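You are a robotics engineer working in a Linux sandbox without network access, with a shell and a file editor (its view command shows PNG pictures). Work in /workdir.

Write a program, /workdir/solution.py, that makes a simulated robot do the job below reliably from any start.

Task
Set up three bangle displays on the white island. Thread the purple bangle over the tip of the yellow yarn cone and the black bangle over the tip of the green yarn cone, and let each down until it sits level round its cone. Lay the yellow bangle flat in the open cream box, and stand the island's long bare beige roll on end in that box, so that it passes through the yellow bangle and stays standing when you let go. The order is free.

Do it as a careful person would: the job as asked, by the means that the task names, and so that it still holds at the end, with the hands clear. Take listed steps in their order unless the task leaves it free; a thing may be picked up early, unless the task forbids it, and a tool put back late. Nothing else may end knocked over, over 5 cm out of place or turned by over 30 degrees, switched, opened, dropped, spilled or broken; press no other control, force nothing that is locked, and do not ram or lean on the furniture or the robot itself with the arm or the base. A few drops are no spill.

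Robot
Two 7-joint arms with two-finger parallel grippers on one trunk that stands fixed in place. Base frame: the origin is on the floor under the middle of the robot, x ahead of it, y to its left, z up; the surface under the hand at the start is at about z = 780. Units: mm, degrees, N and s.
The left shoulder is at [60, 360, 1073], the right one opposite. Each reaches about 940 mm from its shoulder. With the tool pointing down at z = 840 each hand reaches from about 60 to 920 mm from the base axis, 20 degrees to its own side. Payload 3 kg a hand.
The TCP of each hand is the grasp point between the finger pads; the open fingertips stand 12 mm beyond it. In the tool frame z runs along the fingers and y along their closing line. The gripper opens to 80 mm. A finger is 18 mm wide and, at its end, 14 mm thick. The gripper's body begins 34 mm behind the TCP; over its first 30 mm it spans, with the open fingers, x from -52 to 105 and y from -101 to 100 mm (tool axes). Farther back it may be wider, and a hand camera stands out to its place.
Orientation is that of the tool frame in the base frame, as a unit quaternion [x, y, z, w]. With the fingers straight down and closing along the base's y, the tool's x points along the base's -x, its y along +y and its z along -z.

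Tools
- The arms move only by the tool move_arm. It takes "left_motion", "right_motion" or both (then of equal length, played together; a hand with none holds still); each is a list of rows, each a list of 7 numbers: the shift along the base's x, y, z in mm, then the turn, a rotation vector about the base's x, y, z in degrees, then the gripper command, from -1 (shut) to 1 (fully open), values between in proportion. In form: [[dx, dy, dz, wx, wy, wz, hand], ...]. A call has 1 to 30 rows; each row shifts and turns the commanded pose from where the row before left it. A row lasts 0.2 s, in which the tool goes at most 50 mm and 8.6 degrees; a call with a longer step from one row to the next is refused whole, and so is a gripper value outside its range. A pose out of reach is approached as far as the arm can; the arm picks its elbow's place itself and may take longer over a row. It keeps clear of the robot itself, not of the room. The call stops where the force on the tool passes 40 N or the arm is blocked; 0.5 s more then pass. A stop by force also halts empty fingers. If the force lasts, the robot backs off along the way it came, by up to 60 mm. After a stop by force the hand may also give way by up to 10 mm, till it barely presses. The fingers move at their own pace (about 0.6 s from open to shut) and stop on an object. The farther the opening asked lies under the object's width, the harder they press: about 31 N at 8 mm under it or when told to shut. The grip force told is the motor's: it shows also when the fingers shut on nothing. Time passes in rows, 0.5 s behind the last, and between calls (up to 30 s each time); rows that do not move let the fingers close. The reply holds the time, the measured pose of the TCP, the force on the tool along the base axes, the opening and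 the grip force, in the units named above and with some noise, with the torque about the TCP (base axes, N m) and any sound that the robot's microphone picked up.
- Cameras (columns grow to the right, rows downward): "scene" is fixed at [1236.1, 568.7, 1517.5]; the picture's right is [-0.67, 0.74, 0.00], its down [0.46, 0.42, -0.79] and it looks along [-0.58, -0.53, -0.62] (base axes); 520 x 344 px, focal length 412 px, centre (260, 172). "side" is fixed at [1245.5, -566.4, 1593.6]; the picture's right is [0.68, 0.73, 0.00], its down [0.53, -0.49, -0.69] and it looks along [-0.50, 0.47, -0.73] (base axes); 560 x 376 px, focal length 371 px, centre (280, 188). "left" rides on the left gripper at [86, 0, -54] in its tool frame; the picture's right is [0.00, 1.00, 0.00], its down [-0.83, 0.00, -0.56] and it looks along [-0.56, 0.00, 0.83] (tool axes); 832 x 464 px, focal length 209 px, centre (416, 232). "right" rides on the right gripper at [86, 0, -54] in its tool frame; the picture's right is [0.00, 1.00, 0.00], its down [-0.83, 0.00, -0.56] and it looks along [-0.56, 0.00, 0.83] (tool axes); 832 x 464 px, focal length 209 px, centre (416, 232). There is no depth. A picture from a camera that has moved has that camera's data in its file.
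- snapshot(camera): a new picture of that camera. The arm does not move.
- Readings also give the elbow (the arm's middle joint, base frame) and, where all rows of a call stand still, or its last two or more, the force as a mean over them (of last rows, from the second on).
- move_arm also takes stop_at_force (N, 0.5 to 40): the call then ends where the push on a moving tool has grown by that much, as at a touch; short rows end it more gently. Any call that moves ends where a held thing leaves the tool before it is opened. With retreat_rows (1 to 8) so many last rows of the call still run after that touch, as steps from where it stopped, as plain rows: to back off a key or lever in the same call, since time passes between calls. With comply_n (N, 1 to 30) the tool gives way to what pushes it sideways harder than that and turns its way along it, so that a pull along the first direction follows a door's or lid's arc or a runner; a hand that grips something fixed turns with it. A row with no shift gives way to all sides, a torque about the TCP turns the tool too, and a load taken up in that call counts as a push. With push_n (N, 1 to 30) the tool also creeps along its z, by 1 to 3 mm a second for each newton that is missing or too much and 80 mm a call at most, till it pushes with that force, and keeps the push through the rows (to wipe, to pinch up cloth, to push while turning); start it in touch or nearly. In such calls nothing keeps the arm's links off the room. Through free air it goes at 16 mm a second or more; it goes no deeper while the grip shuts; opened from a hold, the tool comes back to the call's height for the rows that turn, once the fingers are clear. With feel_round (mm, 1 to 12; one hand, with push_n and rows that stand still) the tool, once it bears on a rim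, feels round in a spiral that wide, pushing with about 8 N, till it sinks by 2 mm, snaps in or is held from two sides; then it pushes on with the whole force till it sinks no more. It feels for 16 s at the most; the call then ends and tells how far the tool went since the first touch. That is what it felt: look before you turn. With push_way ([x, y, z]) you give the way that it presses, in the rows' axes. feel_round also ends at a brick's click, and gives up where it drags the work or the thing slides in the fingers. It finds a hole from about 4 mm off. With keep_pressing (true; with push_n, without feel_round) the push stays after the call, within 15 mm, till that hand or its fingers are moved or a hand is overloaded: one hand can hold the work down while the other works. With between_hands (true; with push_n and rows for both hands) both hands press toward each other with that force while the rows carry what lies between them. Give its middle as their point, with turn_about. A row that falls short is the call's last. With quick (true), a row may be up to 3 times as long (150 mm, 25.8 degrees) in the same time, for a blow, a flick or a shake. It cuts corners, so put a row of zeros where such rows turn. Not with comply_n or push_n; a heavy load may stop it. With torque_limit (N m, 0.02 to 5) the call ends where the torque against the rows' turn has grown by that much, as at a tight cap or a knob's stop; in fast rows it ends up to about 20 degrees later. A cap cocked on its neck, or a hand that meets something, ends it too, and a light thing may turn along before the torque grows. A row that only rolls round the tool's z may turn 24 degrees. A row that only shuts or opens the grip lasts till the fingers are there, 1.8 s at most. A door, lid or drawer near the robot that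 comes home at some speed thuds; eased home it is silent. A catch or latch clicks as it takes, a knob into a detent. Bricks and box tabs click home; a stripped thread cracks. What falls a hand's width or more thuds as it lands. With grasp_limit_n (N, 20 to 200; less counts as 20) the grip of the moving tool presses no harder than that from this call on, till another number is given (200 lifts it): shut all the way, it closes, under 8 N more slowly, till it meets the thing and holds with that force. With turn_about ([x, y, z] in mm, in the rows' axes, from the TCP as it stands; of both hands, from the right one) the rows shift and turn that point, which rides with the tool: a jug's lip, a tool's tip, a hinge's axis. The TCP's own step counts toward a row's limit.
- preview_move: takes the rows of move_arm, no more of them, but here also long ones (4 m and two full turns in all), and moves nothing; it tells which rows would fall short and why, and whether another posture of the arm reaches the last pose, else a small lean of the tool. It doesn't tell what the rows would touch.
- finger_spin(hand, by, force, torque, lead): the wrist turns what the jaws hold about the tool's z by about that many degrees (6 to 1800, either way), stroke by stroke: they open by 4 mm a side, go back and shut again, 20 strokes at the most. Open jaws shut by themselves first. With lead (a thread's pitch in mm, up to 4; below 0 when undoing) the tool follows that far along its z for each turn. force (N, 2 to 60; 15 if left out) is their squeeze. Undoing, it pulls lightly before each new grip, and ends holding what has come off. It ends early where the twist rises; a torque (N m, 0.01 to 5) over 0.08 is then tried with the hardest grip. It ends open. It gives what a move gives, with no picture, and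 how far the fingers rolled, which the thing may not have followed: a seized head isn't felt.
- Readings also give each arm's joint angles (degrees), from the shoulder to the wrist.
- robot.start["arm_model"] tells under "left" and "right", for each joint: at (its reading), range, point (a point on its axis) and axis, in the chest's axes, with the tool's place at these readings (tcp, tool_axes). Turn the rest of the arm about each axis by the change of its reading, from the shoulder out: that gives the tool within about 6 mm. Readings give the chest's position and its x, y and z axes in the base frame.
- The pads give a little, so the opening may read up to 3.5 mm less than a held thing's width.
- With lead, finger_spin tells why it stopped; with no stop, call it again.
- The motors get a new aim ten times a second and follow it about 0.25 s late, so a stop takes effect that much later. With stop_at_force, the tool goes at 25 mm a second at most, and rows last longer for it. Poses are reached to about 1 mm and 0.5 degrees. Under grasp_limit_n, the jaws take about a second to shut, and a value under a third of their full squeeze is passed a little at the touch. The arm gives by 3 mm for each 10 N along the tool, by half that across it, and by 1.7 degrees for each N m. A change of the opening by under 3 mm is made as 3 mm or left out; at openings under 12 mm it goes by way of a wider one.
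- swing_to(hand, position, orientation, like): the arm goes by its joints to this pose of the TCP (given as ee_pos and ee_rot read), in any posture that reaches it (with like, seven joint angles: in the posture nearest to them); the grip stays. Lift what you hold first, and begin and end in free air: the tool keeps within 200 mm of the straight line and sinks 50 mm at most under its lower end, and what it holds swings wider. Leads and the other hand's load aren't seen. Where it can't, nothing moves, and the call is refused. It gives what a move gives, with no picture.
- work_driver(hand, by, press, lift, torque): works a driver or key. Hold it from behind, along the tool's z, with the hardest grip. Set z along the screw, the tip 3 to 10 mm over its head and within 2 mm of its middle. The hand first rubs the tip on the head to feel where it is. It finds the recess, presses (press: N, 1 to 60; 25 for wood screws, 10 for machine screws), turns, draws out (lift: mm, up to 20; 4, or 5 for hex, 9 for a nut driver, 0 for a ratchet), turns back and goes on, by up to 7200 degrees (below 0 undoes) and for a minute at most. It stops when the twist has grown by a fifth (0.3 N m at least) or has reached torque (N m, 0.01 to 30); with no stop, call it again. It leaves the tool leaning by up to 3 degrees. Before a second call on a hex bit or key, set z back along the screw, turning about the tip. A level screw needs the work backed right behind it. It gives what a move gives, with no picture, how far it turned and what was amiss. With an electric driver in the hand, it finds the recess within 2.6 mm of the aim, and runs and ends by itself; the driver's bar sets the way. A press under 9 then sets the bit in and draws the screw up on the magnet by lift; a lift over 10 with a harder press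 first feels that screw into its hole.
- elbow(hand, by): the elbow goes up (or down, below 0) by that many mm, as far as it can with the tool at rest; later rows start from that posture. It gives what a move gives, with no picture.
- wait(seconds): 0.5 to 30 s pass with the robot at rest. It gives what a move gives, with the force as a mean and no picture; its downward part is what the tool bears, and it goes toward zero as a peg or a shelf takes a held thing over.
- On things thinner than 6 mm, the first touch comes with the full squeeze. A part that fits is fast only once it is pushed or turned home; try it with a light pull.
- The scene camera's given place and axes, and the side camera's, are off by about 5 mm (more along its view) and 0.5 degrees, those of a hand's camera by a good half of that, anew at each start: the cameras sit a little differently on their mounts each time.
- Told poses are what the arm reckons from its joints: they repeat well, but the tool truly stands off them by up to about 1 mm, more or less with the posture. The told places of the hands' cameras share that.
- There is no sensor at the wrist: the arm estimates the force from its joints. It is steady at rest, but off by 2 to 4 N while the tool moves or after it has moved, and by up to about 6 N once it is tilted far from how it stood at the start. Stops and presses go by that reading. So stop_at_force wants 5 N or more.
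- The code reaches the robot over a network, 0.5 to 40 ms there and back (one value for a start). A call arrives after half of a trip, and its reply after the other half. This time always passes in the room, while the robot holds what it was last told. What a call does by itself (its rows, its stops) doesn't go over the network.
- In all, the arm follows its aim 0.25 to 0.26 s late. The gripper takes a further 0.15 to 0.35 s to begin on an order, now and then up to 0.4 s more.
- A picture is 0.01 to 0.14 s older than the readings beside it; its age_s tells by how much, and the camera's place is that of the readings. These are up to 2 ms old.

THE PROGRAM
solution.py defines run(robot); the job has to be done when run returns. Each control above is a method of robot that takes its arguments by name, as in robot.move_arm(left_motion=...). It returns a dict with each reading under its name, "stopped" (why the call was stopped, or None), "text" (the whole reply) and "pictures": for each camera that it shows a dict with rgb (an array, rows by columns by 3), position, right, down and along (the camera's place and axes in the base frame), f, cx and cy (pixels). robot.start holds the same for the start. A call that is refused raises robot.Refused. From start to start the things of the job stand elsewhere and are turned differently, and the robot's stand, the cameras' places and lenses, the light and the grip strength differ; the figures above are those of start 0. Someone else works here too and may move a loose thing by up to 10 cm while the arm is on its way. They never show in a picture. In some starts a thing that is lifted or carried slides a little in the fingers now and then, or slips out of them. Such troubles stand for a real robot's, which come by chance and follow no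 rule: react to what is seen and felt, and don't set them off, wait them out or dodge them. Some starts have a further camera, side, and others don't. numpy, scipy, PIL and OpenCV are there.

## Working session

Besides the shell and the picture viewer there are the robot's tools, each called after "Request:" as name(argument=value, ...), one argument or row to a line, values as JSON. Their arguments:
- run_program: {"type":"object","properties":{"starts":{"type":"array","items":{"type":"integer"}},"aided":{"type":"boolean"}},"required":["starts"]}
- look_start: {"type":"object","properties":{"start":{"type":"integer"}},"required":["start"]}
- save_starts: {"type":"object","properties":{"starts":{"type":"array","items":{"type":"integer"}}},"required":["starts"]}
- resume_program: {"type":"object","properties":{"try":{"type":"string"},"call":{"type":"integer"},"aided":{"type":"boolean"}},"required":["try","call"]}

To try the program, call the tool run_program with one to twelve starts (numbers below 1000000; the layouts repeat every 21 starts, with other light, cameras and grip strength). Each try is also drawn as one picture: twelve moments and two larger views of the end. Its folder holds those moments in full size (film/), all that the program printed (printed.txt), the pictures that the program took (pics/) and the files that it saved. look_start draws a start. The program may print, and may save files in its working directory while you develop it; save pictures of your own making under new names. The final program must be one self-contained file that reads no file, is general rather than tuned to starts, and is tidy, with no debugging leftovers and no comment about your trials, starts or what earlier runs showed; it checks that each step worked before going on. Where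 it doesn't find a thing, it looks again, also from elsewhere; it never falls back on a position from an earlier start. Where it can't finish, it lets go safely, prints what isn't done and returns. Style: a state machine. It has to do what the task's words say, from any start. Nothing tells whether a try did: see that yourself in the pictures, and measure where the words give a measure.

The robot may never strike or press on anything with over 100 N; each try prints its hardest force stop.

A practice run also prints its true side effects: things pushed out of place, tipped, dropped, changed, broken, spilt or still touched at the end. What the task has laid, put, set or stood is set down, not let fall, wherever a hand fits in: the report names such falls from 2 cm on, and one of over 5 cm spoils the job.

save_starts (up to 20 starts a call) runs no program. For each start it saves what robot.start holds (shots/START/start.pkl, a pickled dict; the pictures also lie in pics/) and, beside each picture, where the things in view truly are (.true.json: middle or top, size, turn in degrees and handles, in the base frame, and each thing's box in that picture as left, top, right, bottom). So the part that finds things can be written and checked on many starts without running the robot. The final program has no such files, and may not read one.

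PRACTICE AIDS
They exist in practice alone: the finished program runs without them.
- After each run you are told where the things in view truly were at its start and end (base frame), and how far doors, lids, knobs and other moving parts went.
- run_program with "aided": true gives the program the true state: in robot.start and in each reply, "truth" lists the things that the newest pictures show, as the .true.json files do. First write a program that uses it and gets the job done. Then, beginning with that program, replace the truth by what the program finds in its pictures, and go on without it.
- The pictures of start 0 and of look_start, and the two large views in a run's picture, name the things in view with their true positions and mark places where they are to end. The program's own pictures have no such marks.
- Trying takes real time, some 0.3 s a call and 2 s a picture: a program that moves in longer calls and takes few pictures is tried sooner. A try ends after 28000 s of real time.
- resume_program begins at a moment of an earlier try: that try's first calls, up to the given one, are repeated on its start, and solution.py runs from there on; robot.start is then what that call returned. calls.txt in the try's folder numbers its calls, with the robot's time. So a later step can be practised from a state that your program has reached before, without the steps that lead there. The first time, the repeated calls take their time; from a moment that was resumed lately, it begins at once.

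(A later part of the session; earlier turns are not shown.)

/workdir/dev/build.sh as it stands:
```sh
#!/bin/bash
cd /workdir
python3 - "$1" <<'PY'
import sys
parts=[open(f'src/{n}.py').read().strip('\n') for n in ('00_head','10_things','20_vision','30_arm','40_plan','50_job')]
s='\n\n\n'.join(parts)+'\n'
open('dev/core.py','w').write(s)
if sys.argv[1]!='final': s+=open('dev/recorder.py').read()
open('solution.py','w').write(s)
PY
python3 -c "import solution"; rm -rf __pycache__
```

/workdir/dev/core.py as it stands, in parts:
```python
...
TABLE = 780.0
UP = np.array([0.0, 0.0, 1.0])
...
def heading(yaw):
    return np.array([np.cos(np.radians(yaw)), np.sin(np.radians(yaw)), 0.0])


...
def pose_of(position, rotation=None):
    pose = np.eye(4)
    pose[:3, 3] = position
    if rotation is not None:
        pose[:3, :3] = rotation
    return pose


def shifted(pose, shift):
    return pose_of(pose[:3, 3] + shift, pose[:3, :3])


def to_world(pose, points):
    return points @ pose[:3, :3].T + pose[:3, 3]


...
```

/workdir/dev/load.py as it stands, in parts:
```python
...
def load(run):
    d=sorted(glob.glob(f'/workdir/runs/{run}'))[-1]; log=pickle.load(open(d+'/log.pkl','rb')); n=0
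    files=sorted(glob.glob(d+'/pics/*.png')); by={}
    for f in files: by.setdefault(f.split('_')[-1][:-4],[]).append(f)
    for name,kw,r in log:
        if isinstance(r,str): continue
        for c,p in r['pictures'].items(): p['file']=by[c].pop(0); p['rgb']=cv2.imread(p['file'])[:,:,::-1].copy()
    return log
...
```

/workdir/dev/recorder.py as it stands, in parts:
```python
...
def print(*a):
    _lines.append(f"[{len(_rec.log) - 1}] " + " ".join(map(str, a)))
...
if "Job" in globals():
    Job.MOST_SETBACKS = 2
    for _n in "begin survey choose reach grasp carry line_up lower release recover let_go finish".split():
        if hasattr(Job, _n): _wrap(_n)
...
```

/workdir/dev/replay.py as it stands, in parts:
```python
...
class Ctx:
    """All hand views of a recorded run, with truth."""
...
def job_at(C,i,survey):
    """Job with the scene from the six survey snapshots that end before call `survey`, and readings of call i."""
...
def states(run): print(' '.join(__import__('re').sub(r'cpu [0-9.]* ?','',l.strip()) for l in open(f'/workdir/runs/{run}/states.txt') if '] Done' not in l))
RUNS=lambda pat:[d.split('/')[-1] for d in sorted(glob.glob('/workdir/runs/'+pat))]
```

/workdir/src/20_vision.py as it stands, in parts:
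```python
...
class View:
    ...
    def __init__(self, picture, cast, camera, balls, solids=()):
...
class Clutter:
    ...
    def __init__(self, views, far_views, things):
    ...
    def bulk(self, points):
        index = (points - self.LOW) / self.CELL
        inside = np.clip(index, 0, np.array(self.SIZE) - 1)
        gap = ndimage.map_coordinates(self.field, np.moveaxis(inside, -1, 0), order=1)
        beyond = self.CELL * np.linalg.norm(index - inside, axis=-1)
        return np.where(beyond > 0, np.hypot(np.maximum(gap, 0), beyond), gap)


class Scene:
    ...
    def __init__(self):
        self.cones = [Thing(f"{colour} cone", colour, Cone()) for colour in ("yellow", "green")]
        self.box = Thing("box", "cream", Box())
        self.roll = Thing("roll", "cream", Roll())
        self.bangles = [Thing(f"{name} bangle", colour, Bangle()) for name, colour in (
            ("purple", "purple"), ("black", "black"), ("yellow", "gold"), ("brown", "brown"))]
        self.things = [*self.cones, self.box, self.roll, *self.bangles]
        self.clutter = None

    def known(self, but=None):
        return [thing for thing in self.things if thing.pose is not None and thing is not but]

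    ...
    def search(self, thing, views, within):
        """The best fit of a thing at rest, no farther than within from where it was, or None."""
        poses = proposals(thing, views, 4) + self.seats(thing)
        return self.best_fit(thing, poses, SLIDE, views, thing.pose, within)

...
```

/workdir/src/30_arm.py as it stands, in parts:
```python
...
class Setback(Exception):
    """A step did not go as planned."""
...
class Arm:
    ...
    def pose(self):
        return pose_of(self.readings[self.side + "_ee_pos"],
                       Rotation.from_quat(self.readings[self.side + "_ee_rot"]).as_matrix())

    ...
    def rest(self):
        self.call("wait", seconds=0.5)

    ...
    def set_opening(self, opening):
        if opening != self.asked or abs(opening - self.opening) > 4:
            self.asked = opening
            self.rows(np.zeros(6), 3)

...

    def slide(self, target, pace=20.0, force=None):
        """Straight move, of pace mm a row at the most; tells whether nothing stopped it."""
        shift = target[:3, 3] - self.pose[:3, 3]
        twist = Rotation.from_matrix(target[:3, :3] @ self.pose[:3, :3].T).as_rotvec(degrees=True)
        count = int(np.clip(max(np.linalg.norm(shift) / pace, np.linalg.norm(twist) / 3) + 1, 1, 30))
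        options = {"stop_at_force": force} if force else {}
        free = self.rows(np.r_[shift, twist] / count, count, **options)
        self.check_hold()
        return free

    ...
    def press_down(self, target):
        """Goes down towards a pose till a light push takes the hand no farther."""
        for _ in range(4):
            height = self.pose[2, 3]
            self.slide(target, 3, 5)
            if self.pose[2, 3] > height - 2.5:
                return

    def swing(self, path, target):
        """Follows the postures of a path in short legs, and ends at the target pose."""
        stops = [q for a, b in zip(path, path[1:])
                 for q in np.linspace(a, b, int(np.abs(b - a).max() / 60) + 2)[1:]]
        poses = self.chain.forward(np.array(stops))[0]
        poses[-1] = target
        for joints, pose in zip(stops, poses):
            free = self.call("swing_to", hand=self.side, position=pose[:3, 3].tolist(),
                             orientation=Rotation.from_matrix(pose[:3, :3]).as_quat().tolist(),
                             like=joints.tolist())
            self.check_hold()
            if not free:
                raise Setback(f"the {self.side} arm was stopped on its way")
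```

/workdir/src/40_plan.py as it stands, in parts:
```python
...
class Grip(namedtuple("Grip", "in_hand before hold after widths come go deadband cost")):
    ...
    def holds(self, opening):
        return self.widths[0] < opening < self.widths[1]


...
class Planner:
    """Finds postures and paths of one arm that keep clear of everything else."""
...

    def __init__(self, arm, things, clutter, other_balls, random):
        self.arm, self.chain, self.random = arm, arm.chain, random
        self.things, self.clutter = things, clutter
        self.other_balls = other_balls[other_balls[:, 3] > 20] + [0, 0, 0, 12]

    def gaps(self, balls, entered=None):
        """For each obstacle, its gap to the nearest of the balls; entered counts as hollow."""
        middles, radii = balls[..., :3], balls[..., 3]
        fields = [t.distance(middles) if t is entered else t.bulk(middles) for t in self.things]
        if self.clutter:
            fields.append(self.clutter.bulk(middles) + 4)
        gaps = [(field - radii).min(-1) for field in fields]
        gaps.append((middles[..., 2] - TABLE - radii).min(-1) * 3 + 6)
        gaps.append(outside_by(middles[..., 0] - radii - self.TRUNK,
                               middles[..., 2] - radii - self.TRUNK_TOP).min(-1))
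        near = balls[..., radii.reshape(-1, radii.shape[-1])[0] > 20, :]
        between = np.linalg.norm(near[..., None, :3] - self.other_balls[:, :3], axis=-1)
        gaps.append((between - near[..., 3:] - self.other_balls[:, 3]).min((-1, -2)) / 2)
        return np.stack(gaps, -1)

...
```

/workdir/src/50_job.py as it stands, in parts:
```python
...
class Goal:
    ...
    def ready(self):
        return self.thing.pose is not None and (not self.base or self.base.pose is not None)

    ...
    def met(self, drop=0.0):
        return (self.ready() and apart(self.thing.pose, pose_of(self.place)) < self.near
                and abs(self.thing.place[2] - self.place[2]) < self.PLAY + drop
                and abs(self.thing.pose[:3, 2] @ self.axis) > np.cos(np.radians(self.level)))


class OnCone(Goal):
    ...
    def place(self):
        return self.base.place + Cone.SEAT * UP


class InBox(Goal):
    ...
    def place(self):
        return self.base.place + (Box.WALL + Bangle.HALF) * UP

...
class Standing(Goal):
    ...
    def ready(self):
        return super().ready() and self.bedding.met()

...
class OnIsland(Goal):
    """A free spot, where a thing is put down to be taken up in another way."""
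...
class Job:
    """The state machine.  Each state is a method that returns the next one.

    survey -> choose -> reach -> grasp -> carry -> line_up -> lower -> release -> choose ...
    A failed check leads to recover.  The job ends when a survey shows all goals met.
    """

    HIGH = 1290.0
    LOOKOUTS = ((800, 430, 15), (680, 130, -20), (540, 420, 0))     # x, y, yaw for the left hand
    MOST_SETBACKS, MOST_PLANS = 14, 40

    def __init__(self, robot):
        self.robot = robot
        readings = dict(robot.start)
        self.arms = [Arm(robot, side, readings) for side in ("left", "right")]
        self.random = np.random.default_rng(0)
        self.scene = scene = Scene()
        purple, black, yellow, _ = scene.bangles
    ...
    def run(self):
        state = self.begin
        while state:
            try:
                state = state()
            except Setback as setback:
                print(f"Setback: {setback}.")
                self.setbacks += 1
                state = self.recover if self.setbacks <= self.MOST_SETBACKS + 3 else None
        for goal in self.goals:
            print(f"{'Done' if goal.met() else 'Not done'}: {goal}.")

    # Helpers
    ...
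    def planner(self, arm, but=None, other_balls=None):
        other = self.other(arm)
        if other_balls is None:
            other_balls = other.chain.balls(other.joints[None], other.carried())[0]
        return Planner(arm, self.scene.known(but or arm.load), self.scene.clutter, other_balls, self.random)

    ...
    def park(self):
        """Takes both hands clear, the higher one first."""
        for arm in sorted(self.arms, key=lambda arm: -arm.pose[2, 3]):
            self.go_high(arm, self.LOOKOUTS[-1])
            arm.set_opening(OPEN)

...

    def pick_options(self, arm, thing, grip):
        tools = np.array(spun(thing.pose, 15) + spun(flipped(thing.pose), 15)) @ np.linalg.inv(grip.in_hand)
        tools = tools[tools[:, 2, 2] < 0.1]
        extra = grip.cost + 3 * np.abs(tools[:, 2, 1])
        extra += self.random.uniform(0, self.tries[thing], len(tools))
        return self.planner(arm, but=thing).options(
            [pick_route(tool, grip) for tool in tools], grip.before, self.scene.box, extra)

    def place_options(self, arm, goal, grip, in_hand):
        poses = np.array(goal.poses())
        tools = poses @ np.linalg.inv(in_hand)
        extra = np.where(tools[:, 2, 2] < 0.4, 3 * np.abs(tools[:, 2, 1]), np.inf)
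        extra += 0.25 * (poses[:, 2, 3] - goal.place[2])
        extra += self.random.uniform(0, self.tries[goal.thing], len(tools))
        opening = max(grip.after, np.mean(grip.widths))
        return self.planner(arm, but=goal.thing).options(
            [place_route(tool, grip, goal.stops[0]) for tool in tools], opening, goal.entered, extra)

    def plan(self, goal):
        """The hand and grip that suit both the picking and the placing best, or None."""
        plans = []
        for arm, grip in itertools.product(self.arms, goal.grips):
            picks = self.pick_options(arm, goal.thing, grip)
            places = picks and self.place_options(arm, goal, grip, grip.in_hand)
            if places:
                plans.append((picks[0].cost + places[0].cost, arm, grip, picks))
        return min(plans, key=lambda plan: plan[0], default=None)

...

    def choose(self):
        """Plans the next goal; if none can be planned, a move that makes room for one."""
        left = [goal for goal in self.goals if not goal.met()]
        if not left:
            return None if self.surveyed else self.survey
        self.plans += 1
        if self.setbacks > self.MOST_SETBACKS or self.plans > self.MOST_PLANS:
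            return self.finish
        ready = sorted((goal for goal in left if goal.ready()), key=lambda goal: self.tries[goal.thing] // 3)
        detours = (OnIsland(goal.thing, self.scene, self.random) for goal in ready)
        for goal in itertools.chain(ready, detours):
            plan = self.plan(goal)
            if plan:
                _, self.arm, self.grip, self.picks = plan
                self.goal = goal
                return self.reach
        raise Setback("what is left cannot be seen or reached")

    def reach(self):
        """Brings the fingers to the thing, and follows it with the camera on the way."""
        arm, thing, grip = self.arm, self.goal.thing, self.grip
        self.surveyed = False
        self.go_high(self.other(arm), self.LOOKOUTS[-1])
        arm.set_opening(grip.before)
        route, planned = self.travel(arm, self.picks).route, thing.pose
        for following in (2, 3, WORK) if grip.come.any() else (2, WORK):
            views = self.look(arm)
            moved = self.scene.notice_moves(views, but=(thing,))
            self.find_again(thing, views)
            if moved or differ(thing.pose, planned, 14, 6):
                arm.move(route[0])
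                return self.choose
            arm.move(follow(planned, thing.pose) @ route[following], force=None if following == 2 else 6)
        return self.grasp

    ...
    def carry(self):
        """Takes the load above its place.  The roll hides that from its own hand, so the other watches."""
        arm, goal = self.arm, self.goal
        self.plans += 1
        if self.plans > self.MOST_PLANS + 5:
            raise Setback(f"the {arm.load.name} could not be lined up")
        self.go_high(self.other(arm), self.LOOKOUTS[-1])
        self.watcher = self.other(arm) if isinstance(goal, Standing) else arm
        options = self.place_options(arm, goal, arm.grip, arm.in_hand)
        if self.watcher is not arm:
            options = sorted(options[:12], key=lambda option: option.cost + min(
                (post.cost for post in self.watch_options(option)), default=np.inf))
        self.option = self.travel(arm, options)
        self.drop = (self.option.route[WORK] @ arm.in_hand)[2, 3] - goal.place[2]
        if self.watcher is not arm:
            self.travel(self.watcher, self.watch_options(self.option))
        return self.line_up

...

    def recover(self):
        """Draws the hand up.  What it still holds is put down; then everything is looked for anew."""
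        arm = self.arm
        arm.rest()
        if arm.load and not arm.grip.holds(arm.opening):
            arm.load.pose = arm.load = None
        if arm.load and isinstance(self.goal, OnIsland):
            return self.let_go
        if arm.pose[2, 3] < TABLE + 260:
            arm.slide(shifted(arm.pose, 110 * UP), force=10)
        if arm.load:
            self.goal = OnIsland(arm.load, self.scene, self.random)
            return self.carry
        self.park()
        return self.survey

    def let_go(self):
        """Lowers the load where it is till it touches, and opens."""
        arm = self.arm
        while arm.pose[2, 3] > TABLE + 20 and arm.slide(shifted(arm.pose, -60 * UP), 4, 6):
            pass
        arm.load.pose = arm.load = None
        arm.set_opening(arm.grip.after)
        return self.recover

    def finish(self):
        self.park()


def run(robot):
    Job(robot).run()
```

```bash
cd /workdir && python3 - <<'E'
p='src/50_job.py'; s=open(p).read()
a=s.index('    def choose('); b=s.index('    def reach(')
s=s[:a]+'''    def choose(self):
        """Plans the next goal.  The roll comes last, because it is easily knocked over."""
        left = [goal for goal in self.goals if not goal.met()]
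        if not left:
            return None if self.surveyed else self.survey
        self.plans += 1
        if self.setbacks > self.MOST_SETBACKS or self.plans > self.MOST_PLANS:
            return self.finish
        steps = [(goal, detour) for detour in (False, True) for goal in left if goal.ready()]
        steps.sort(key=lambda step: (self.tries[step[0].thing] // 5, isinstance(step[0], Standing)))
        for goal, detour in steps:
            if detour and self.placeable(goal):
                goal = OnIsland(goal.thing, self.scene, self.random)
            elif detour:
                continue
            plan = self.plan(goal)
            if plan:
                _, self.arm, self.grip, self.picks = plan
                self.goal = goal
                return self.reach
        self.scene.leeway = min(self.scene.leeway + 8, 24)
        raise Setback("what is left cannot be seen or reached")

'''+s[b:]
s=s.replace('''    def plan(self, goal):''','''    def placeable(self, goal):
        return any(self.place_options(arm, goal, grip, grip.in_hand)
                   for arm, grip in itertools.product(self.arms, goal.grips))

    def plan(self, goal):''')
s=s.replace("        extra += self.random.uniform(0, self.tries[thing], len(tools))\n","        extra += self.variety(thing, len(tools))\n")
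s=s.replace("        extra += self.random.uniform(0, self.tries[goal.thing], len(tools))\n","        extra += self.variety(goal.thing, len(tools))\n")
s=s.replace('''    def pick_options(''','''    def variety(self, thing, count):
        """Random costs, which lead to other ways with a thing that has been tried often."""
        return self.random.uniform(0, np.clip(self.tries[thing] - 1, 0, 4) / 2, count)

    def pick_options(''')
s=s.replace("        return Planner(arm, self.scene.known(but or arm.load), self.scene.clutter, other_balls, self.random)",
"        return Planner(arm, self.scene, but or arm.load, other_balls, self.random)")
open(p,'w').write(s)
p='src/40_plan.py'; s=open(p).read()
s=s.replace('''    def __init__(self, arm, things, clutter, other_balls, random):''','''    def __init__(self, arm, scene, but, other_balls, random):''')
s=s.replace("self.things, self.clutter = things, clutter","self.things, self.clutter, self.leeway = scene.known(but), scene.clutter, scene.leeway")
s=s.replace("self.clutter.bulk(middles) + 4)","self.clutter.bulk(middles) + self.leeway)")
open(p,'w').write(s)
p='src/20_vision.py'; s=open(p).read()
s=s.replace('''        self.clutter = None

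    def known''','''        self.clutter = None
        self.leeway = 4.0       # by how much the clutter is taken to be smaller than it looks

    def known''')
open(p,'w').write(s)
E
sed -i 's/Job.MOST_SETBACKS = 2/Job.MOST_SETBACKS = min(Job.MOST_SETBACKS, 8)/' dev/recorder.py; dev/build.sh
cat > dev/stress.py <<'E'
from replay import *
import re
rng=np.random.default_rng(int(sys.argv[2])); seen=set()
for run in RUNS(sys.argv[1]):
    lay=int(run.split('start')[1])%21
    if lay in seen or lay%2!=int(sys.argv[3]): continue
    seen.add(lay); C=Ctx(run); n=int(re.search(r'<survey \d+-(\d+)',open(f'/workdir/runs/{run}/states.txt').read())[1]); J=job_at(C,n,n); sc=J.scene; del C,J.V
    P0={t:t.pose.copy() for t in sc.known()}; out=[]
    for gi,g in enumerate(J.goals):
      for t in (g.thing,g.base if gi<3 else sc.box):
        for rep in range(2):
            for u in P0: u.pose=P0[u].copy()
            for k in range(99):
                d=S.heading(rng.uniform(0,360))*rng.uniform(60,100); t.pose=S.shifted(P0[t],d); pts=S.to_world(t.pose,t.shape.points); pts=np.vstack([pts,t.place+[0,0,10]])
                if pts[:,0].min()>435 and min(o.bulk(pts).min() for o in sc.known(but=t))>12 and sc.clutter.bulk(pts).min()>5 and min(np.linalg.norm(t.place[:2]-[60,y]) for y in(360,-360))<900: break
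            for h in J.goals[:gi]: h.thing.pose=S.pose_of(h.place)
            res='X'
            for lee in (4,12,24):
                sc.leeway=lee
                if J.plan(g): res='' if lee==4 else f'L{lee}'; break
                if J.placeable(g) and J.plan(S.OnIsland(g.thing,sc,rng)): res='D' if lee==4 else f'DL{lee}'; break
            sc.leeway=4
            if res: out.append(f"{res} g{gi} {t.name}{t.place[:2].round()}"+('' if res!='X' else ' noplace' if not J.placeable(g) else ' nopick'))
    print(lay,'; '.join(out),flush=True)
E
(export OMP_NUM_THREADS=1 OPENBLAS_NUM_THREADS=1; dev/py dev/stress.py '01[1-4]_*' 1 0 > /tmp/s0.txt 2>&1 & dev/py dev/stress.py '01[1-4]_*' 1 1 > /tmp/s1.txt 2>&1; wait); cat /tmp/s0.txt /tmp/s1.txt
```

```text
Still running in the background as job /tmp/bash_jobs.1000/a6819d29018a (pid 4218).
```

```bash
cat /tmp/bash_jobs.1000/a6819d29018a/stdout /tmp/bash_jobs.1000/a6819d29018a/stderr
```

```text
2 
4 D g0 yellow cone[892. -50.]
6 
8 
10 
12 D g1 black bangle[ 956. -339.]; X g1 green cone[ 883. -622.] noplace
14 
16 
18 D g0 yellow cone[ 885. -135.]
20 
0 X g1 black bangle[ 901. -401.] nopick; DL12 g1 black bangle[ 869. -377.]; DL24 g1 green cone[ 716. -370.]
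1 D g0 yellow cone[895. -71.]; X g1 black bangle[ 931. -475.] nopick
3 
5 
7 
9 
11 
13 
15 
17 X g2 box[ 926. -148.] noplace
19 
```

```bash
cd /workdir && python3 - <<'E'
p='src/50_job.py'; s=open(p).read()
s=s.replace('''                self.setbacks += 1
                state = self.recover if self.setbacks <= self.MOST_SETBACKS + 3 else None
''','''                self.setbacks += 1
                if state == self.give_up:
                    break
                state = self.recover if self.setbacks <= self.MOST_SETBACKS else self.give_up
''')
s=s.replace('''        if self.setbacks > self.MOST_SETBACKS or self.plans > self.MOST_PLANS:
            return self.finish
''','''        if self.plans > self.MOST_PLANS:
            return self.give_up
''')
s=s.replace('''        if self.plans > self.MOST_PLANS + 5:
            raise Setback(f"the {arm.load.name} could not be lined up")
''','''        if self.plans > self.MOST_PLANS:
            return self.give_up
''')
s=s.replace("MOST_SETBACKS, MOST_PLANS = 14, 40","MOST_SETBACKS, MOST_PLANS = 20, 70")
a=s.index('    def recover('); b=s.index('def run(robot)')
s=s[:a]+'''    def recover(self):
        """Draws the hand up.  What it still holds is put down; then everything is looked for anew."""
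        arm = self.arm
        arm.recheck_load()
        if arm.load and isinstance(self.goal, OnIsland):
            arm.let_go()
        arm.draw_up()
        if arm.load:
            self.goal = OnIsland(arm.load, self.scene, self.random)
            return self.carry
        self.park()
        return self.survey

    def give_up(self):
        """Sets down what is held, and takes the hands clear."""
        self.arm.recheck_load()
        if self.arm.load:
            self.arm.let_go()
        self.arm.draw_up()
        self.park()


'''+s[b:]
s=s.replace('''    A failed check leads to recover.  The job ends when a survey shows all goals met.
''','''    A failed check leads to recover, too many of them to give_up.  The job is done when a
    survey shows all goals met.
''')
open(p,'w').write(s)
p='src/30_arm.py'; s=open(p).read()
s=s.replace('''    def slide(self''','''    def recheck_load(self):
        """Gives the fingers time to settle, and forgets a load that is gone."""
        self.rest()
        if self.load and not self.grip.holds(self.opening):
            self.load.pose = self.load = None

    def slide(self''')
s=s.replace("self.slide(target, 3, 5)","self.slide(target, 2, 5)")
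s=s.replace('''    def swing(self''','''    def let_go(self):
        """Lowers the load where it is till it touches, and opens."""
        self.load.pose = self.load = None
        for _ in range(8):
            self.press_down(shifted(self.pose, -60 * UP))
        self.set_opening(self.grip.after)

    def draw_up(self):
        if self.pose[2, 3] < TABLE + 260:
            self.slide(shifted(self.pose, 110 * UP), force=10)

    def swing(self''')
s=s.replace('''        for _ in range(8):
            self.press_down(shifted(self.pose, -60 * UP))
''','''        while self.pose[2, 3] > TABLE + 20 and self.slide(shifted(self.pose, -60 * UP), 3, 6):
            pass
''')
open(p,'w').write(s)
E
grep -n "while self.pose" src/30_arm.py
```

```text
215:        while self.pose[2, 3] > TABLE + 20 and self.slide(shifted(self.pose, -60 * UP), 3, 6):
```

```bash
cd /workdir && python3 - <<'E'
p='src/30_arm.py'; s=open(p).read()
s=s.replace('''        while self.pose[2, 3] > TABLE + 20 and self.slide(shifted(self.pose, -60 * UP), 3, 6):
            pass
''','''        self.press_down(shifted(self.pose, (TABLE + 14 - self.pose[2, 3]) * UP))
''')
open(p,'w').write(s)
E
sed -i 's/recover let_go finish/recover give_up/' dev/recorder.py; dev/build.sh
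```

```text
(no output)
```

Request:
run_program(
  starts=[83,85,86,87,88,89,90,92,93,94,96,97],
  aided=true,
)

```text
start 83: the program ran to its end; ended at 431 s after 294 calls; force stops 0; side effects: none; picture: runs/015_start83/film.png
truly, at the start (base frame, mm): bangle middle [750.0, 201.0, 788.0], turned 126.0 degrees; yarn cone middle [874.0, 255.0, 847.0], turned -48.0 degrees; bangle middle [642.0, -262.0, 788.0], turned 2.0 degrees; yarn cone middle [788.0, -214.0, 847.0], turned -156.0 degrees; bangle middle [542.0, 348.0, 788.0], turned -146.0 degrees; small gift box middle [662.0, -143.0, 802.0], turned -171.0 degrees; bracelet roll middle [521.0, 46.0, 801.0], turned -77.0 degrees; bangle middle [523.0, -400.0, 788.0], turned -90.0 degrees
truly, at the end (base frame, mm): bangle middle [874.0, 255.0, 878.0], turned 126.0 degrees; yarn cone middle [874.0, 255.0, 847.0], turned -48.0 degrees; bangle middle [788.0, -214.0, 877.0], turned 26.0 degrees; yarn cone middle [788.0, -214.0, 847.0], turned -156.0 degrees; bangle middle [663.0, -144.0, 792.0], turned -177.0 degrees; small gift box middle [662.0, -143.0, 802.0], turned -171.0 degrees; bracelet roll middle [662.0, -141.0, 919.0], turned 105.0 degrees; snap press lever middle [888.0, -590.0, 1100.0], turned to -0.0 degrees (shut 0.0, open 48.0)
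truly, parts that move: snap press lever turns from 0 (shut) to 48 (open) degrees: -0 at the start, -0 to -0 on the way, -0 at the end; snap press ram slides from 0 (shut) to 40 (open) mm: -0 at the start, -0 to -0 on the way, -0 at the end; island bracelet drawer slides from 0 (shut) to 336 (open) mm: 0 at the start, 0 to 0 on the way, 0 at the end; island shell drawer slides from 0 (shut) to 336 (open) mm: 0 at the start, 0 to 0 on the way, 0 at the end; island ribbon drawer slides from 0 (shut) to 336 (open) mm: 0 at the start, 0 to 0 on the way, 0 at the end; hat stretcher crank turns from 0 (shut) to 360 (open) degrees: 0 at the start, 0 to 0 on the way, 0 at the end
[79] Setback: the black bangle is not in the right hand.
[200] Setback: the roll is not in the right hand.

start 85: the program ran to its end; ended at 271 s after 192 calls; force stops 0; side effects: none; picture: runs/015_start85/film.png
truly, at the start (base frame, mm): bangle middle [879.0, 341.0, 788.0], turned 30.0 degrees; yarn cone middle [859.0, -2.0, 847.0], turned 136.0 degrees; bangle middle [914.0, -408.0, 788.0], turned 104.0 degrees; yarn cone middle [711.0, -244.0, 847.0], turned 115.0 degrees; bangle middle [789.0, 135.0, 788.0], turned -107.0 degrees; small gift box middle [717.0, -43.0, 802.0], turned -21.0 degrees; bracelet roll middle [519.0, -148.0, 801.0], turned 65.0 degrees; bangle middle [628.0, -400.0, 788.0], turned -90.0 degrees; island bracelet drawer middle [616.0, 358.0, 653.0], slid to 0.0 (shut 0.0, open 336.0)
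truly, at the end (base frame, mm): bangle middle [859.0, -2.0, 878.0], turned -8.0 degrees; yarn cone middle [859.0, -2.0, 847.0], turned 136.0 degrees; bangle middle [711.0, -244.0, 878.0], turned 59.0 degrees; yarn cone middle [711.0, -244.0, 847.0], turned 115.0 degrees; bangle middle [719.0, -39.0, 792.0], turned -86.0 degrees; small gift box middle [717.0, -43.0, 802.0], turned -21.0 degrees; bracelet roll middle [718.0, -39.0, 919.0], turned 64.0 degrees; snap press lever middle [888.0, -590.0, 1100.0], turned to -0.0 degrees (shut 0.0, open 48.0)
truly, parts that move: island bracelet drawer slides from 0 (shut) to 336 (open) mm: 0 at the start, 0 to 0 on the way, 0 at the end; snap press lever turns from 0 (shut) to 48 (open) degrees: -0 at the start, -0 to -0 on the way, -0 at the end; snap press ram slides from 0 (shut) to 40 (open) mm: -0 at the start, -0 to -0 on the way, -0 at the end; hat stretcher crank turns from 0 (shut) to 360 (open) degrees: 0 at the start, 0 to 0 on the way, 0 at the end; island shell drawer slides from 0 (shut) to 336 (open) mm: 0 at the start, 0 to 0 on the way, 0 at the end; hat stretcher nut slides from -1 (shut) to 26 (open) mm: 0 at the start, 0 to 0 on the way, 0 at the end; hat stretcher block slides from -22 (shut) to 0 (open) mm: 0 at the start, 0 to 0 on the way, 0 at the end

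start 86: the program ran to its end; ended at 295 s after 202 calls; force stops 0; side effects: none; picture: runs/015_start86/film.png
truly, at the start (base frame, mm): bangle middle [644.0, 268.0, 788.0], turned -34.0 degrees; yarn cone middle [915.0, 216.0, 847.0], turned 154.0 degrees; bangle middle [748.0, -354.0, 788.0], turned -119.0 degrees; yarn cone middle [742.0, -197.0, 847.0], turned -148.0 degrees; bangle middle [696.0, 90.0, 788.0], turned -139.0 degrees; small gift box middle [635.0, -55.0, 802.0], turned -90.0 degrees; bracelet roll middle [517.0, -141.0, 801.0], turned -102.0 degrees; bangle middle [538.0, -400.0, 788.0], turned -90.0 degrees
truly, at the end (base frame, mm): bangle middle [915.0, 216.0, 878.0], turned -66.0 degrees; yarn cone middle [915.0, 216.0, 847.0], turned 154.0 degrees; bangle middle [742.0, -197.0, 877.0], turned -90.0 degrees; yarn cone middle [742.0, -197.0, 847.0], turned -148.0 degrees; bangle middle [635.0, -55.0, 792.0], turned -172.0 degrees; small gift box middle [635.0, -55.0, 802.0], turned -90.0 degrees; bracelet roll middle [635.0, -53.0, 919.0], turned 109.0 degrees; snap press lever middle [888.0, -590.0, 1100.0], turned to -0.0 degrees (shut 0.0, open 48.0)
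truly, parts that move: snap press lever turns from 0 (shut) to 48 (open) degrees: -0 at the start, -0 to -0 on the way, -0 at the end; snap press ram slides from 0 (shut) to 40 (open) mm: -0 at the start, -0 to -0 on the way, -0 at the end; island bracelet drawer slides from 0 (shut) to 336 (open) mm: 0 at the start, 0 to 0 on the way, 0 at the end; island shell drawer slides from 0 (shut) to 336 (open) mm: 0 at the start, 0 to 0 on the way, 0 at the end; hat stretcher crank turns from 0 (shut) to 360 (open) degrees: 0 at the start, 0 to 0 on the way, 0 at the end; island ribbon drawer slides from 0 (shut) to 336 (open) mm: 0 at the start, 0 to 0 on the way, 0 at the end; hat stretcher block slides from -22 (shut) to 0 (open) mm: 0 at the start, 0 to 0 on the way, 0 at the end

start 87: the program ran to its end; ended at 276 s after 193 calls; force stops 0; side effects: none; picture: runs/015_start87/film.png
truly, at the start (base frame, mm): bangle middle [680.0, 394.0, 788.0], turned -95.0 degrees; yarn cone middle [668.0, 95.0, 847.0], turned -178.0 degrees; bangle middle [608.0, -545.0, 788.0], turned -75.0 degrees; yarn cone middle [759.0, -84.0, 847.0], turned -48.0 degrees; bangle middle [731.0, 207.0, 788.0], turned 23.0 degrees; small gift box middle [781.0, 43.0, 802.0], turned 95.0 degrees; bracelet roll middle [509.0, -100.0, 801.0], turned -90.0 degrees; bangle middle [529.0, -400.0, 788.0], turned -90.0 degrees
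truly, at the end (base frame, mm): bangle middle [669.0, 95.0, 878.0], turned -143.0 degrees; yarn cone middle [669.0, 95.0, 847.0], turned -178.0 degrees; bangle middle [759.0, -85.0, 876.0], turned -17.0 degrees; yarn cone middle [759.0, -84.0, 847.0], turned -47.0 degrees; bangle middle [781.0, 43.0, 792.0], turned 82.0 degrees; small gift box middle [781.0, 43.0, 802.0], turned 95.0 degrees; bracelet roll middle [781.0, 42.0, 919.0], turned -90.0 degrees; snap press lever middle [888.0, -590.0, 1100.0], turned to -0.0 degrees (shut 0.0, open 48.0)
truly, parts that move: snap press lever turns from 0 (shut) to 48 (open) degrees: -0 at the start, -0 to -0 on the way, -0 at the end; snap press ram slides from 0 (shut) to 40 (open) mm: -0 at the start, -0 to -0 on the way, -0 at the end; island bracelet drawer slides from 0 (shut) to 336 (open) mm: 0 at the start, 0 to 0 on the way, 0 at the end; island shell drawer slides from 0 (shut) to 336 (open) mm: 0 at the start, 0 to 0 on the way, 0 at the end; island ribbon drawer slides from 0 (shut) to 336 (open) mm: 0 at the start, 0 to 0 on the way, 0 at the end; hat stretcher crank turns from 0 (shut) to 360 (open) degrees: 0 at the start, 0 to 0 on the way, 0 at the end

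start 88: the program ran to its end; ended at 286 s after 203 calls; force stops 0; side effects: none; picture: runs/015_start88/film.png
truly, at the start (base frame, mm): bangle middle [668.0, 462.0, 788.0], turned 159.0 degrees; yarn cone middle [833.0, 14.0, 847.0], turned 22.0 degrees; bangle middle [858.0, -336.0, 788.0], turned 24.0 degrees; yarn cone middle [662.0, -153.0, 847.0], turned 44.0 degrees; bangle middle [645.0, 147.0, 788.0], turned -40.0 degrees; small gift box middle [692.0, -15.0, 802.0], turned 104.0 degrees; bracelet roll middle [550.0, -50.0, 801.0], turned -90.0 degrees; bangle middle [570.0, -350.0, 788.0], turned -90.0 degrees
truly, at the end (base frame, mm): bangle middle [833.0, 14.0, 877.0], turned 115.0 degrees; yarn cone middle [833.0, 14.0, 847.0], turned 22.0 degrees; bangle middle [662.0, -153.0, 878.0], turned -5.0 degrees; yarn cone middle [662.0, -153.0, 847.0], turned 44.0 degrees; bangle middle [692.0, -16.0, 792.0], turned -42.0 degrees; small gift box middle [692.0, -15.0, 802.0], turned 104.0 degrees; bracelet roll middle [691.0, -16.0, 919.0], turned -132.0 degrees
truly, parts that move: snap press lever turns from 0 (shut) to 48 (open) degrees: -0 at the start, -0 to -0 on the way, -0 at the end; snap press ram slides from 0 (shut) to 40 (open) mm: -0 at the start, -0 to -0 on the way, -0 at the end; island bracelet drawer slides from 0 (shut) to 336 (open) mm: 0 at the start, 0 to 0 on the way, 0 at the end; island shell drawer slides from 0 (shut) to 336 (open) mm: 0 at the start, 0 to 0 on the way, 0 at the end; hat stretcher crank turns from 0 (shut) to 360 (open) degrees: 0 at the start, 0 to 0 on the way, 0 at the end; island ribbon drawer slides from 0 (shut) to 336 (open) mm: 0 at the start, 0 to 0 on the way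, 0 at the end; hat stretcher block slides from -22 (shut) to 0 (open) mm: 0 at the start, 0 to 0 on the way, 0 at the end

start 89: the program ran to its end; ended at 287 s after 204 calls; force stops 0; side effects: none; picture: runs/015_start89/film.png
truly, at the start (base frame, mm): bangle middle [804.0, 259.0, 788.0], turned -73.0 degrees; yarn cone middle [788.0, -8.0, 847.0], turned 179.0 degrees; bangle middle [735.0, -445.0, 788.0], turned 41.0 degrees; yarn cone middle [856.0, -113.0, 847.0], turned 84.0 degrees; bangle middle [506.0, 290.0, 788.0], turned -115.0 degrees; small gift box middle [660.0, -66.0, 802.0], turned 11.0 degrees; bracelet roll middle [507.0, -56.0, 801.0], turned -75.0 degrees; bangle middle [580.0, -359.0, 788.0], turned -90.0 degrees
truly, at the end (base frame, mm): bangle middle [788.0, -8.0, 876.0], turned -134.0 degrees; yarn cone middle [788.0, -8.0, 847.0], turned 180.0 degrees; bangle middle [856.0, -113.0, 877.0], turned -139.0 degrees; yarn cone middle [856.0, -113.0, 847.0], turned 84.0 degrees; bangle middle [660.0, -66.0, 792.0], turned -146.0 degrees; small gift box middle [660.0, -66.0, 802.0], turned 11.0 degrees; bracelet roll middle [659.0, -67.0, 919.0], turned 138.0 degrees; snap press lever middle [888.0, -590.0, 1100.0], turned to -0.0 degrees (shut 0.0, open 48.0)
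truly, parts that move: snap press lever turns from 0 (shut) to 48 (open) degrees: -0 at the start, -0 to -0 on the way, -0 at the end; snap press ram slides from 0 (shut) to 40 (open) mm: -0 at the start, -0 to -0 on the way, -0 at the end; island bracelet drawer slides from 0 (shut) to 336 (open) mm: 0 at the start, 0 to 0 on the way, 0 at the end; island shell drawer slides from 0 (shut) to 336 (open) mm: 0 at the start, 0 to 0 on the way, 0 at the end; hat stretcher crank turns from 0 (shut) to 360 (open) degrees: 0 at the start, 0 to 0 on the way, 0 at the end; island ribbon drawer slides from 0 (shut) to 336 (open) mm: 0 at the start, 0 to 0 on the way, 0 at the end; hat stretcher block slides from -22 (shut) to 0 (open) mm: 0 at the start, 0 to 0 on the way, 0 at the end

start 90: the program ran to its end; ended at 286 s after 195 calls; force stops 0; side effects: none; picture: runs/015_start90/film.png
truly, at the start (base frame, mm): bangle middle [684.0, 309.0, 788.0], turned 151.0 degrees; yarn cone middle [780.0, 194.0, 847.0], turned 87.0 degrees; bangle middle [790.0, -428.0, 788.0], turned 80.0 degrees; yarn cone middle [920.0, -412.0, 847.0], turned -50.0 degrees; bangle middle [654.0, 129.0, 788.0], turned 20.0 degrees; small gift box middle [671.0, -208.0, 802.0], turned -28.0 degrees; bracelet roll middle [573.0, -16.0, 801.0], turned 175.0 degrees; bangle middle [490.0, -400.0, 788.0], turned -90.0 degrees
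truly, at the end (base frame, mm): bangle middle [780.0, 194.0, 877.0], turned 144.0 degrees; yarn cone middle [780.0, 194.0, 847.0], turned 86.0 degrees; bangle middle [920.0, -412.0, 878.0], turned 110.0 degrees; yarn cone middle [920.0, -412.0, 847.0], turned -49.0 degrees; bangle middle [671.0, -209.0, 792.0], turned 2.0 degrees; small gift box middle [671.0, -208.0, 802.0], turned -28.0 degrees; bracelet roll middle [670.0, -206.0, 919.0], turned 86.0 degrees; snap press lever middle [888.0, -590.0, 1100.0], turned to -0.0 degrees (shut 0.0, open 48.0)
truly, parts that move: snap press lever turns from 0 (shut) to 48 (open) degrees: -0 at the start, -0 to -0 on the way, -0 at the end; snap press ram slides from 0 (shut) to 40 (open) mm: -0 at the start, -0 to -0 on the way, -0 at the end; island bracelet drawer slides from 0 (shut) to 336 (open) mm: 0 at the start, 0 to 0 on the way, 0 at the end; island shell drawer slides from 0 (shut) to 336 (open) mm: 0 at the start, 0 to 0 on the way, 0 at the end; hat stretcher crank turns from 0 (shut) to 360 (open) degrees: 0 at the start, 0 to 0 on the way, 0 at the end; island ribbon drawer slides from 0 (shut) to 336 (open) mm: 0 at the start, 0 to 0 on the way, 0 at the end; hat stretcher block slides from -22 (shut) to 0 (open) mm: 0 at the start, 0 to 0 on the way, 0 at the end; hat stretcher nut slides from -1 (shut) to 26 (open) mm: 0 at the start, 0 to 0 on the way, 0 at the end

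start 92: the program ran to its end; ended at 277 s after 194 calls; force stops 0; side effects: none; picture: runs/015_start92/film.png
truly, at the start (base frame, mm): bangle middle [834.0, 393.0, 788.0], turned 23.0 degrees; yarn cone middle [873.0, 238.0, 847.0], turned -170.0 degrees; bangle middle [618.0, -304.0, 788.0], turned -86.0 degrees; yarn cone middle [816.0, -308.0, 847.0], turned -102.0 degrees; bangle middle [710.0, 318.0, 788.0], turned 154.0 degrees; small gift box middle [809.0, 52.0, 802.0], turned -165.0 degrees; bracelet roll middle [522.0, -194.0, 801.0], turned 91.0 degrees; bangle middle [546.0, -400.0, 788.0], turned -90.0 degrees
truly, at the end (base frame, mm): bangle middle [874.0, 237.0, 878.0], turned 49.0 degrees; yarn cone middle [874.0, 237.0, 847.0], turned -170.0 degrees; bangle middle [816.0, -308.0, 877.0], turned -30.0 degrees; yarn cone middle [816.0, -308.0, 847.0], turned -103.0 degrees; bangle middle [810.0, 52.0, 792.0], turned 137.0 degrees; small gift box middle [809.0, 52.0, 802.0], turned -165.0 degrees; bracelet roll middle [810.0, 54.0, 919.0], turned -123.0 degrees; snap press lever middle [888.0, -590.0, 1100.0], turned to -0.0 degrees (shut 0.0, open 48.0)
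truly, parts that move: snap press lever turns from 0 (shut) to 48 (open) degrees: -0 at the start, -0 to -0 on the way, -0 at the end; snap press ram slides from 0 (shut) to 40 (open) mm: -0 at the start, -0 to -0 on the way, -0 at the end; island bracelet drawer slides from 0 (shut) to 336 (open) mm: 0 at the start, 0 to 0 on the way, 0 at the end; island shell drawer slides from 0 (shut) to 336 (open) mm: 0 at the start, 0 to 0 on the way, 0 at the end; hat stretcher crank turns from 0 (shut) to 360 (open) degrees: 0 at the start, 0 to 0 on the way, 0 at the end; island ribbon drawer slides from 0 (shut) to 336 (open) mm: 0 at the start, 0 to 0 on the way, 0 at the end; hat stretcher block slides from -22 (shut) to 0 (open) mm: 0 at the start, 0 to 0 on the way, 0 at the end; hat stretcher nut slides from -1 (shut) to 26 (open) mm: 0 at the start, 0 to 0 on the way, 0 at the end

start 93: the program ran to its end; ended at 286 s after 194 calls; force stops 0; side effects: none; picture: runs/015_start93/film.png
truly, at the start (base frame, mm): bangle middle [719.0, 230.0, 788.0], turned 57.0 degrees; yarn cone middle [839.0, 223.0, 847.0], turned 146.0 degrees; bangle middle [627.0, -202.0, 788.0], turned -26.0 degrees; yarn cone middle [682.0, -379.0, 847.0], turned -69.0 degrees; bangle middle [525.0, 345.0, 788.0], turned 92.0 degrees; small gift box middle [789.0, -6.0, 802.0], turned 159.0 degrees; bracelet roll middle [540.0, 18.0, 801.0], turned -141.0 degrees; bangle middle [580.0, -310.0, 788.0], turned -90.0 degrees; snap press lever middle [888.0, -540.0, 1100.0], turned to -0.0 degrees (shut 0.0, open 48.0); leather tab middle [730.0, -520.0, 782.0], turned -84.0 degrees; snap press ram middle [890.0, -540.0, 925.0], slid to -0.0 (shut 0.0, open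 40.0); earring holder middle [948.0, -160.0, 800.0], turned -100.0 degrees; leather tab middle [775.0, -520.0, 782.0], turned -90.0 degrees; hat stretcher crank middle [977.0, -295.0, 812.0], turned to 0.0 degrees (shut 0.0, open 360.0)
truly, at the end (base frame, mm): bangle middle [839.0, 223.0, 877.0], turned 69.0 degrees; yarn cone middle [839.0, 223.0, 847.0], turned 146.0 degrees; bangle middle [682.0, -379.0, 876.0], turned -53.0 degrees; yarn cone middle [682.0, -379.0, 847.0], turned -69.0 degrees; bangle middle [791.0, -6.0, 792.0], turned -10.0 degrees; small gift box middle [789.0, -6.0, 802.0], turned 159.0 degrees; bracelet roll middle [790.0, -3.0, 919.0], turned -27.0 degrees; snap press lever middle [888.0, -540.0, 1100.0], turned to -0.0 degrees (shut 0.0, open 48.0)
truly, parts that move: snap press lever turns from 0 (shut) to 48 (open) degrees: -0 at the start, -0 to -0 on the way, -0 at the end; snap press ram slides from 0 (shut) to 40 (open) mm: -0 at the start, -0 to -0 on the way, -0 at the end; hat stretcher crank turns from 0 (shut) to 360 (open) degrees: 0 at the start, 0 to 0 on the way, 0 at the end; island bracelet drawer slides from 0 (shut) to 336 (open) mm: 0 at the start, 0 to 0 on the way, 0 at the end; island shell drawer slides from 0 (shut) to 336 (open) mm: 0 at the start, 0 to 0 on the way, 0 at the end; island ribbon drawer slides from 0 (shut) to 336 (open) mm: 0 at the start, 0 to 0 on the way, 0 at the end

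start 94: the program ran to its end; ended at 318 s after 215 calls; force stops 0; side effects: none; picture: runs/015_start94/film.png
truly, at the start (base frame, mm): bangle middle [665.0, 466.0, 788.0], turned 83.0 degrees; yarn cone middle [635.0, 315.0, 847.0], turned -35.0 degrees; bangle middle [526.0, -487.0, 788.0], turned 51.0 degrees; yarn cone middle [739.0, -425.0, 847.0], turned -74.0 degrees; bangle middle [673.0, 192.0, 788.0], turned -147.0 degrees; small gift box middle [651.0, 20.0, 802.0], turned -23.0 degrees; bracelet roll middle [698.0, -142.0, 801.0], turned -2.0 degrees; bangle middle [529.0, -350.0, 788.0], turned -90.0 degrees; snap press lever middle [888.0, -540.0, 1100.0], turned to -0.0 degrees (shut 0.0, open 48.0)
truly, at the end (base frame, mm): bangle middle [635.0, 315.0, 877.0], turned 67.0 degrees; yarn cone middle [635.0, 315.0, 847.0], turned -36.0 degrees; bangle middle [739.0, -425.0, 877.0], turned -26.0 degrees; yarn cone middle [739.0, -425.0, 847.0], turned -74.0 degrees; bangle middle [652.0, 20.0, 792.0], turned -163.0 degrees; small gift box middle [651.0, 20.0, 802.0], turned -23.0 degrees; bracelet roll middle [651.0, 20.0, 919.0], turned 39.0 degrees; snap press lever middle [888.0, -540.0, 1100.0], turned to -0.0 degrees (shut 0.0, open 48.0)
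truly, parts that move: snap press lever turns from 0 (shut) to 48 (open) degrees: -0 at the start, -0 to -0 on the way, -0 at the end; snap press ram slides from 0 (shut) to 40 (open) mm: -0 at the start, -0 to -0 on the way, -0 at the end; island bracelet drawer slides from 0 (shut) to 336 (open) mm: 0 at the start, 0 to 0 on the way, 0 at the end; island shell drawer slides from 0 (shut) to 336 (open) mm: 0 at the start, 0 to 0 on the way, 0 at the end; island ribbon drawer slides from 0 (shut) to 336 (open) mm: 0 at the start, 0 to 0 on the way, 0 at the end; hat stretcher crank turns from 0 (shut) to 360 (open) degrees: 0 at the start, 0 to 0 on the way, 0 at the end; hat stretcher block slides from -22 (shut) to 0 (open) mm: 0 at the start, 0 to 0 on the way, 0 at the end; hat stretcher nut slides from -1 (shut) to 26 (open) mm: 0 at the start, 0 to 0 on the way, 0 at the end

start 96: the program ran to its end; ended at 605 s after 403 calls; force stops 0; side effects: none; picture: runs/015_start96/film.png
truly, at the start (base frame, mm): bangle middle [667.0, 330.0, 788.0], turned 14.0 degrees; yarn cone middle [861.0, 149.0, 847.0], turned 131.0 degrees; bangle middle [875.0, -374.0, 788.0], turned -30.0 degrees; yarn cone middle [845.0, -536.0, 847.0], turned 24.0 degrees; bangle middle [501.0, 35.0, 788.0], turned 28.0 degrees; small gift box middle [855.0, -184.0, 802.0], turned 10.0 degrees; bracelet roll middle [571.0, -183.0, 801.0], turned 100.0 degrees; bangle middle [621.0, -450.0, 788.0], turned -90.0 degrees
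truly, at the end (base frame, mm): bangle middle [861.0, 149.0, 878.0], turned -10.0 degrees; yarn cone middle [861.0, 149.0, 847.0], turned 130.0 degrees; bangle middle [845.0, -536.0, 878.0], turned -31.0 degrees; yarn cone middle [845.0, -536.0, 847.0], turned 24.0 degrees; bangle middle [909.0, -171.0, 792.0], turned -3.0 degrees; small gift box middle [911.0, -172.0, 802.0], turned 10.0 degrees; bracelet roll middle [914.0, -169.0, 919.0], turned -143.0 degrees
truly, parts that move: snap press lever turns from 0 (shut) to 48 (open) degrees: -0 at the start, -0 to -0 on the way, -0 at the end; snap press ram slides from 0 (shut) to 40 (open) mm: -0 at the start, -0 to -0 on the way, -0 at the end; island bracelet drawer slides from 0 (shut) to 336 (open) mm: 0 at the start, 0 to 0 on the way, 0 at the end; island shell drawer slides from 0 (shut) to 336 (open) mm: 0 at the start, 0 to 0 on the way, 0 at the end; hat stretcher crank turns from 0 (shut) to 360 (open) degrees: 0 at the start, 0 to 0 on the way, 0 at the end; hat stretcher block slides from -22 (shut) to 0 (open) mm: 0 at the start, 0 to 0 on the way, 0 at the end; hat stretcher nut slides from -1 (shut) to 26 (open) mm: 0 at the start, 0 to 0 on the way, 0 at the end; island ribbon drawer slides from 0 (shut) to 336 (open) mm: 0 at the start, 0 to 0 on the way, 0 at the end
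[43] Setback: the purple bangle is not in the left hand.
[166] Setback: there is no clear way for the right arm.
[198] Setback: the box is not where it was.
[268] Setback: the roll is not in the right hand.
[322] Setback: the roll does not sit in the fingers as it should.

start 97: the program ran to its end; ended at 291 s after 202 calls; force stops 0; side effects: none; picture: runs/015_start97/film.png
truly, at the start (base frame, mm): bangle middle [780.0, 336.0, 788.0], turned -86.0 degrees; yarn cone middle [635.0, 288.0, 847.0], turned -161.0 degrees; bangle middle [773.0, -119.0, 788.0], turned 8.0 degrees; yarn cone middle [659.0, -144.0, 847.0], turned 84.0 degrees; bangle middle [492.0, 313.0, 788.0], turned -27.0 degrees; small gift box middle [676.0, 17.0, 802.0], turned -169.0 degrees; bracelet roll middle [479.0, 106.0, 801.0], turned 85.0 degrees; bangle middle [530.0, -350.0, 788.0], turned -90.0 degrees; island shell drawer middle [616.0, -5.0, 653.0], slid to 0.0 (shut 0.0, open 336.0); sunglasses middle [910.0, 2.0, 804.0], turned -78.0 degrees
truly, at the end (base frame, mm): bangle middle [635.0, 288.0, 876.0], turned -101.0 degrees; yarn cone middle [635.0, 288.0, 847.0], turned -161.0 degrees; bangle middle [659.0, -144.0, 877.0], turned 8.0 degrees; yarn cone middle [659.0, -144.0, 847.0], turned 84.0 degrees; bangle middle [677.0, 17.0, 792.0], turned -42.0 degrees; small gift box middle [676.0, 17.0, 802.0], turned -169.0 degrees; bracelet roll middle [675.0, 15.0, 919.0], turned 33.0 degrees; snap press lever middle [888.0, -540.0, 1100.0], turned to -0.0 degrees (shut 0.0, open 48.0)
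truly, parts that move: island shell drawer slides from 0 (shut) to 336 (open) mm: 0 at the start, 0 to 0 on the way, 0 at the end; snap press lever turns from 0 (shut) to 48 (open) degrees: -0 at the start, -0 to -0 on the way, -0 at the end; snap press ram slides from 0 (shut) to 40 (open) mm: -0 at the start, -0 to -0 on the way, -0 at the end; island bracelet drawer slides from 0 (shut) to 336 (open) mm: 0 at the start, 0 to 0 on the way, 0 at the end; hat stretcher crank turns from 0 (shut) to 360 (open) degrees: 0 at the start, 0 to 0 on the way, 0 at the end
```

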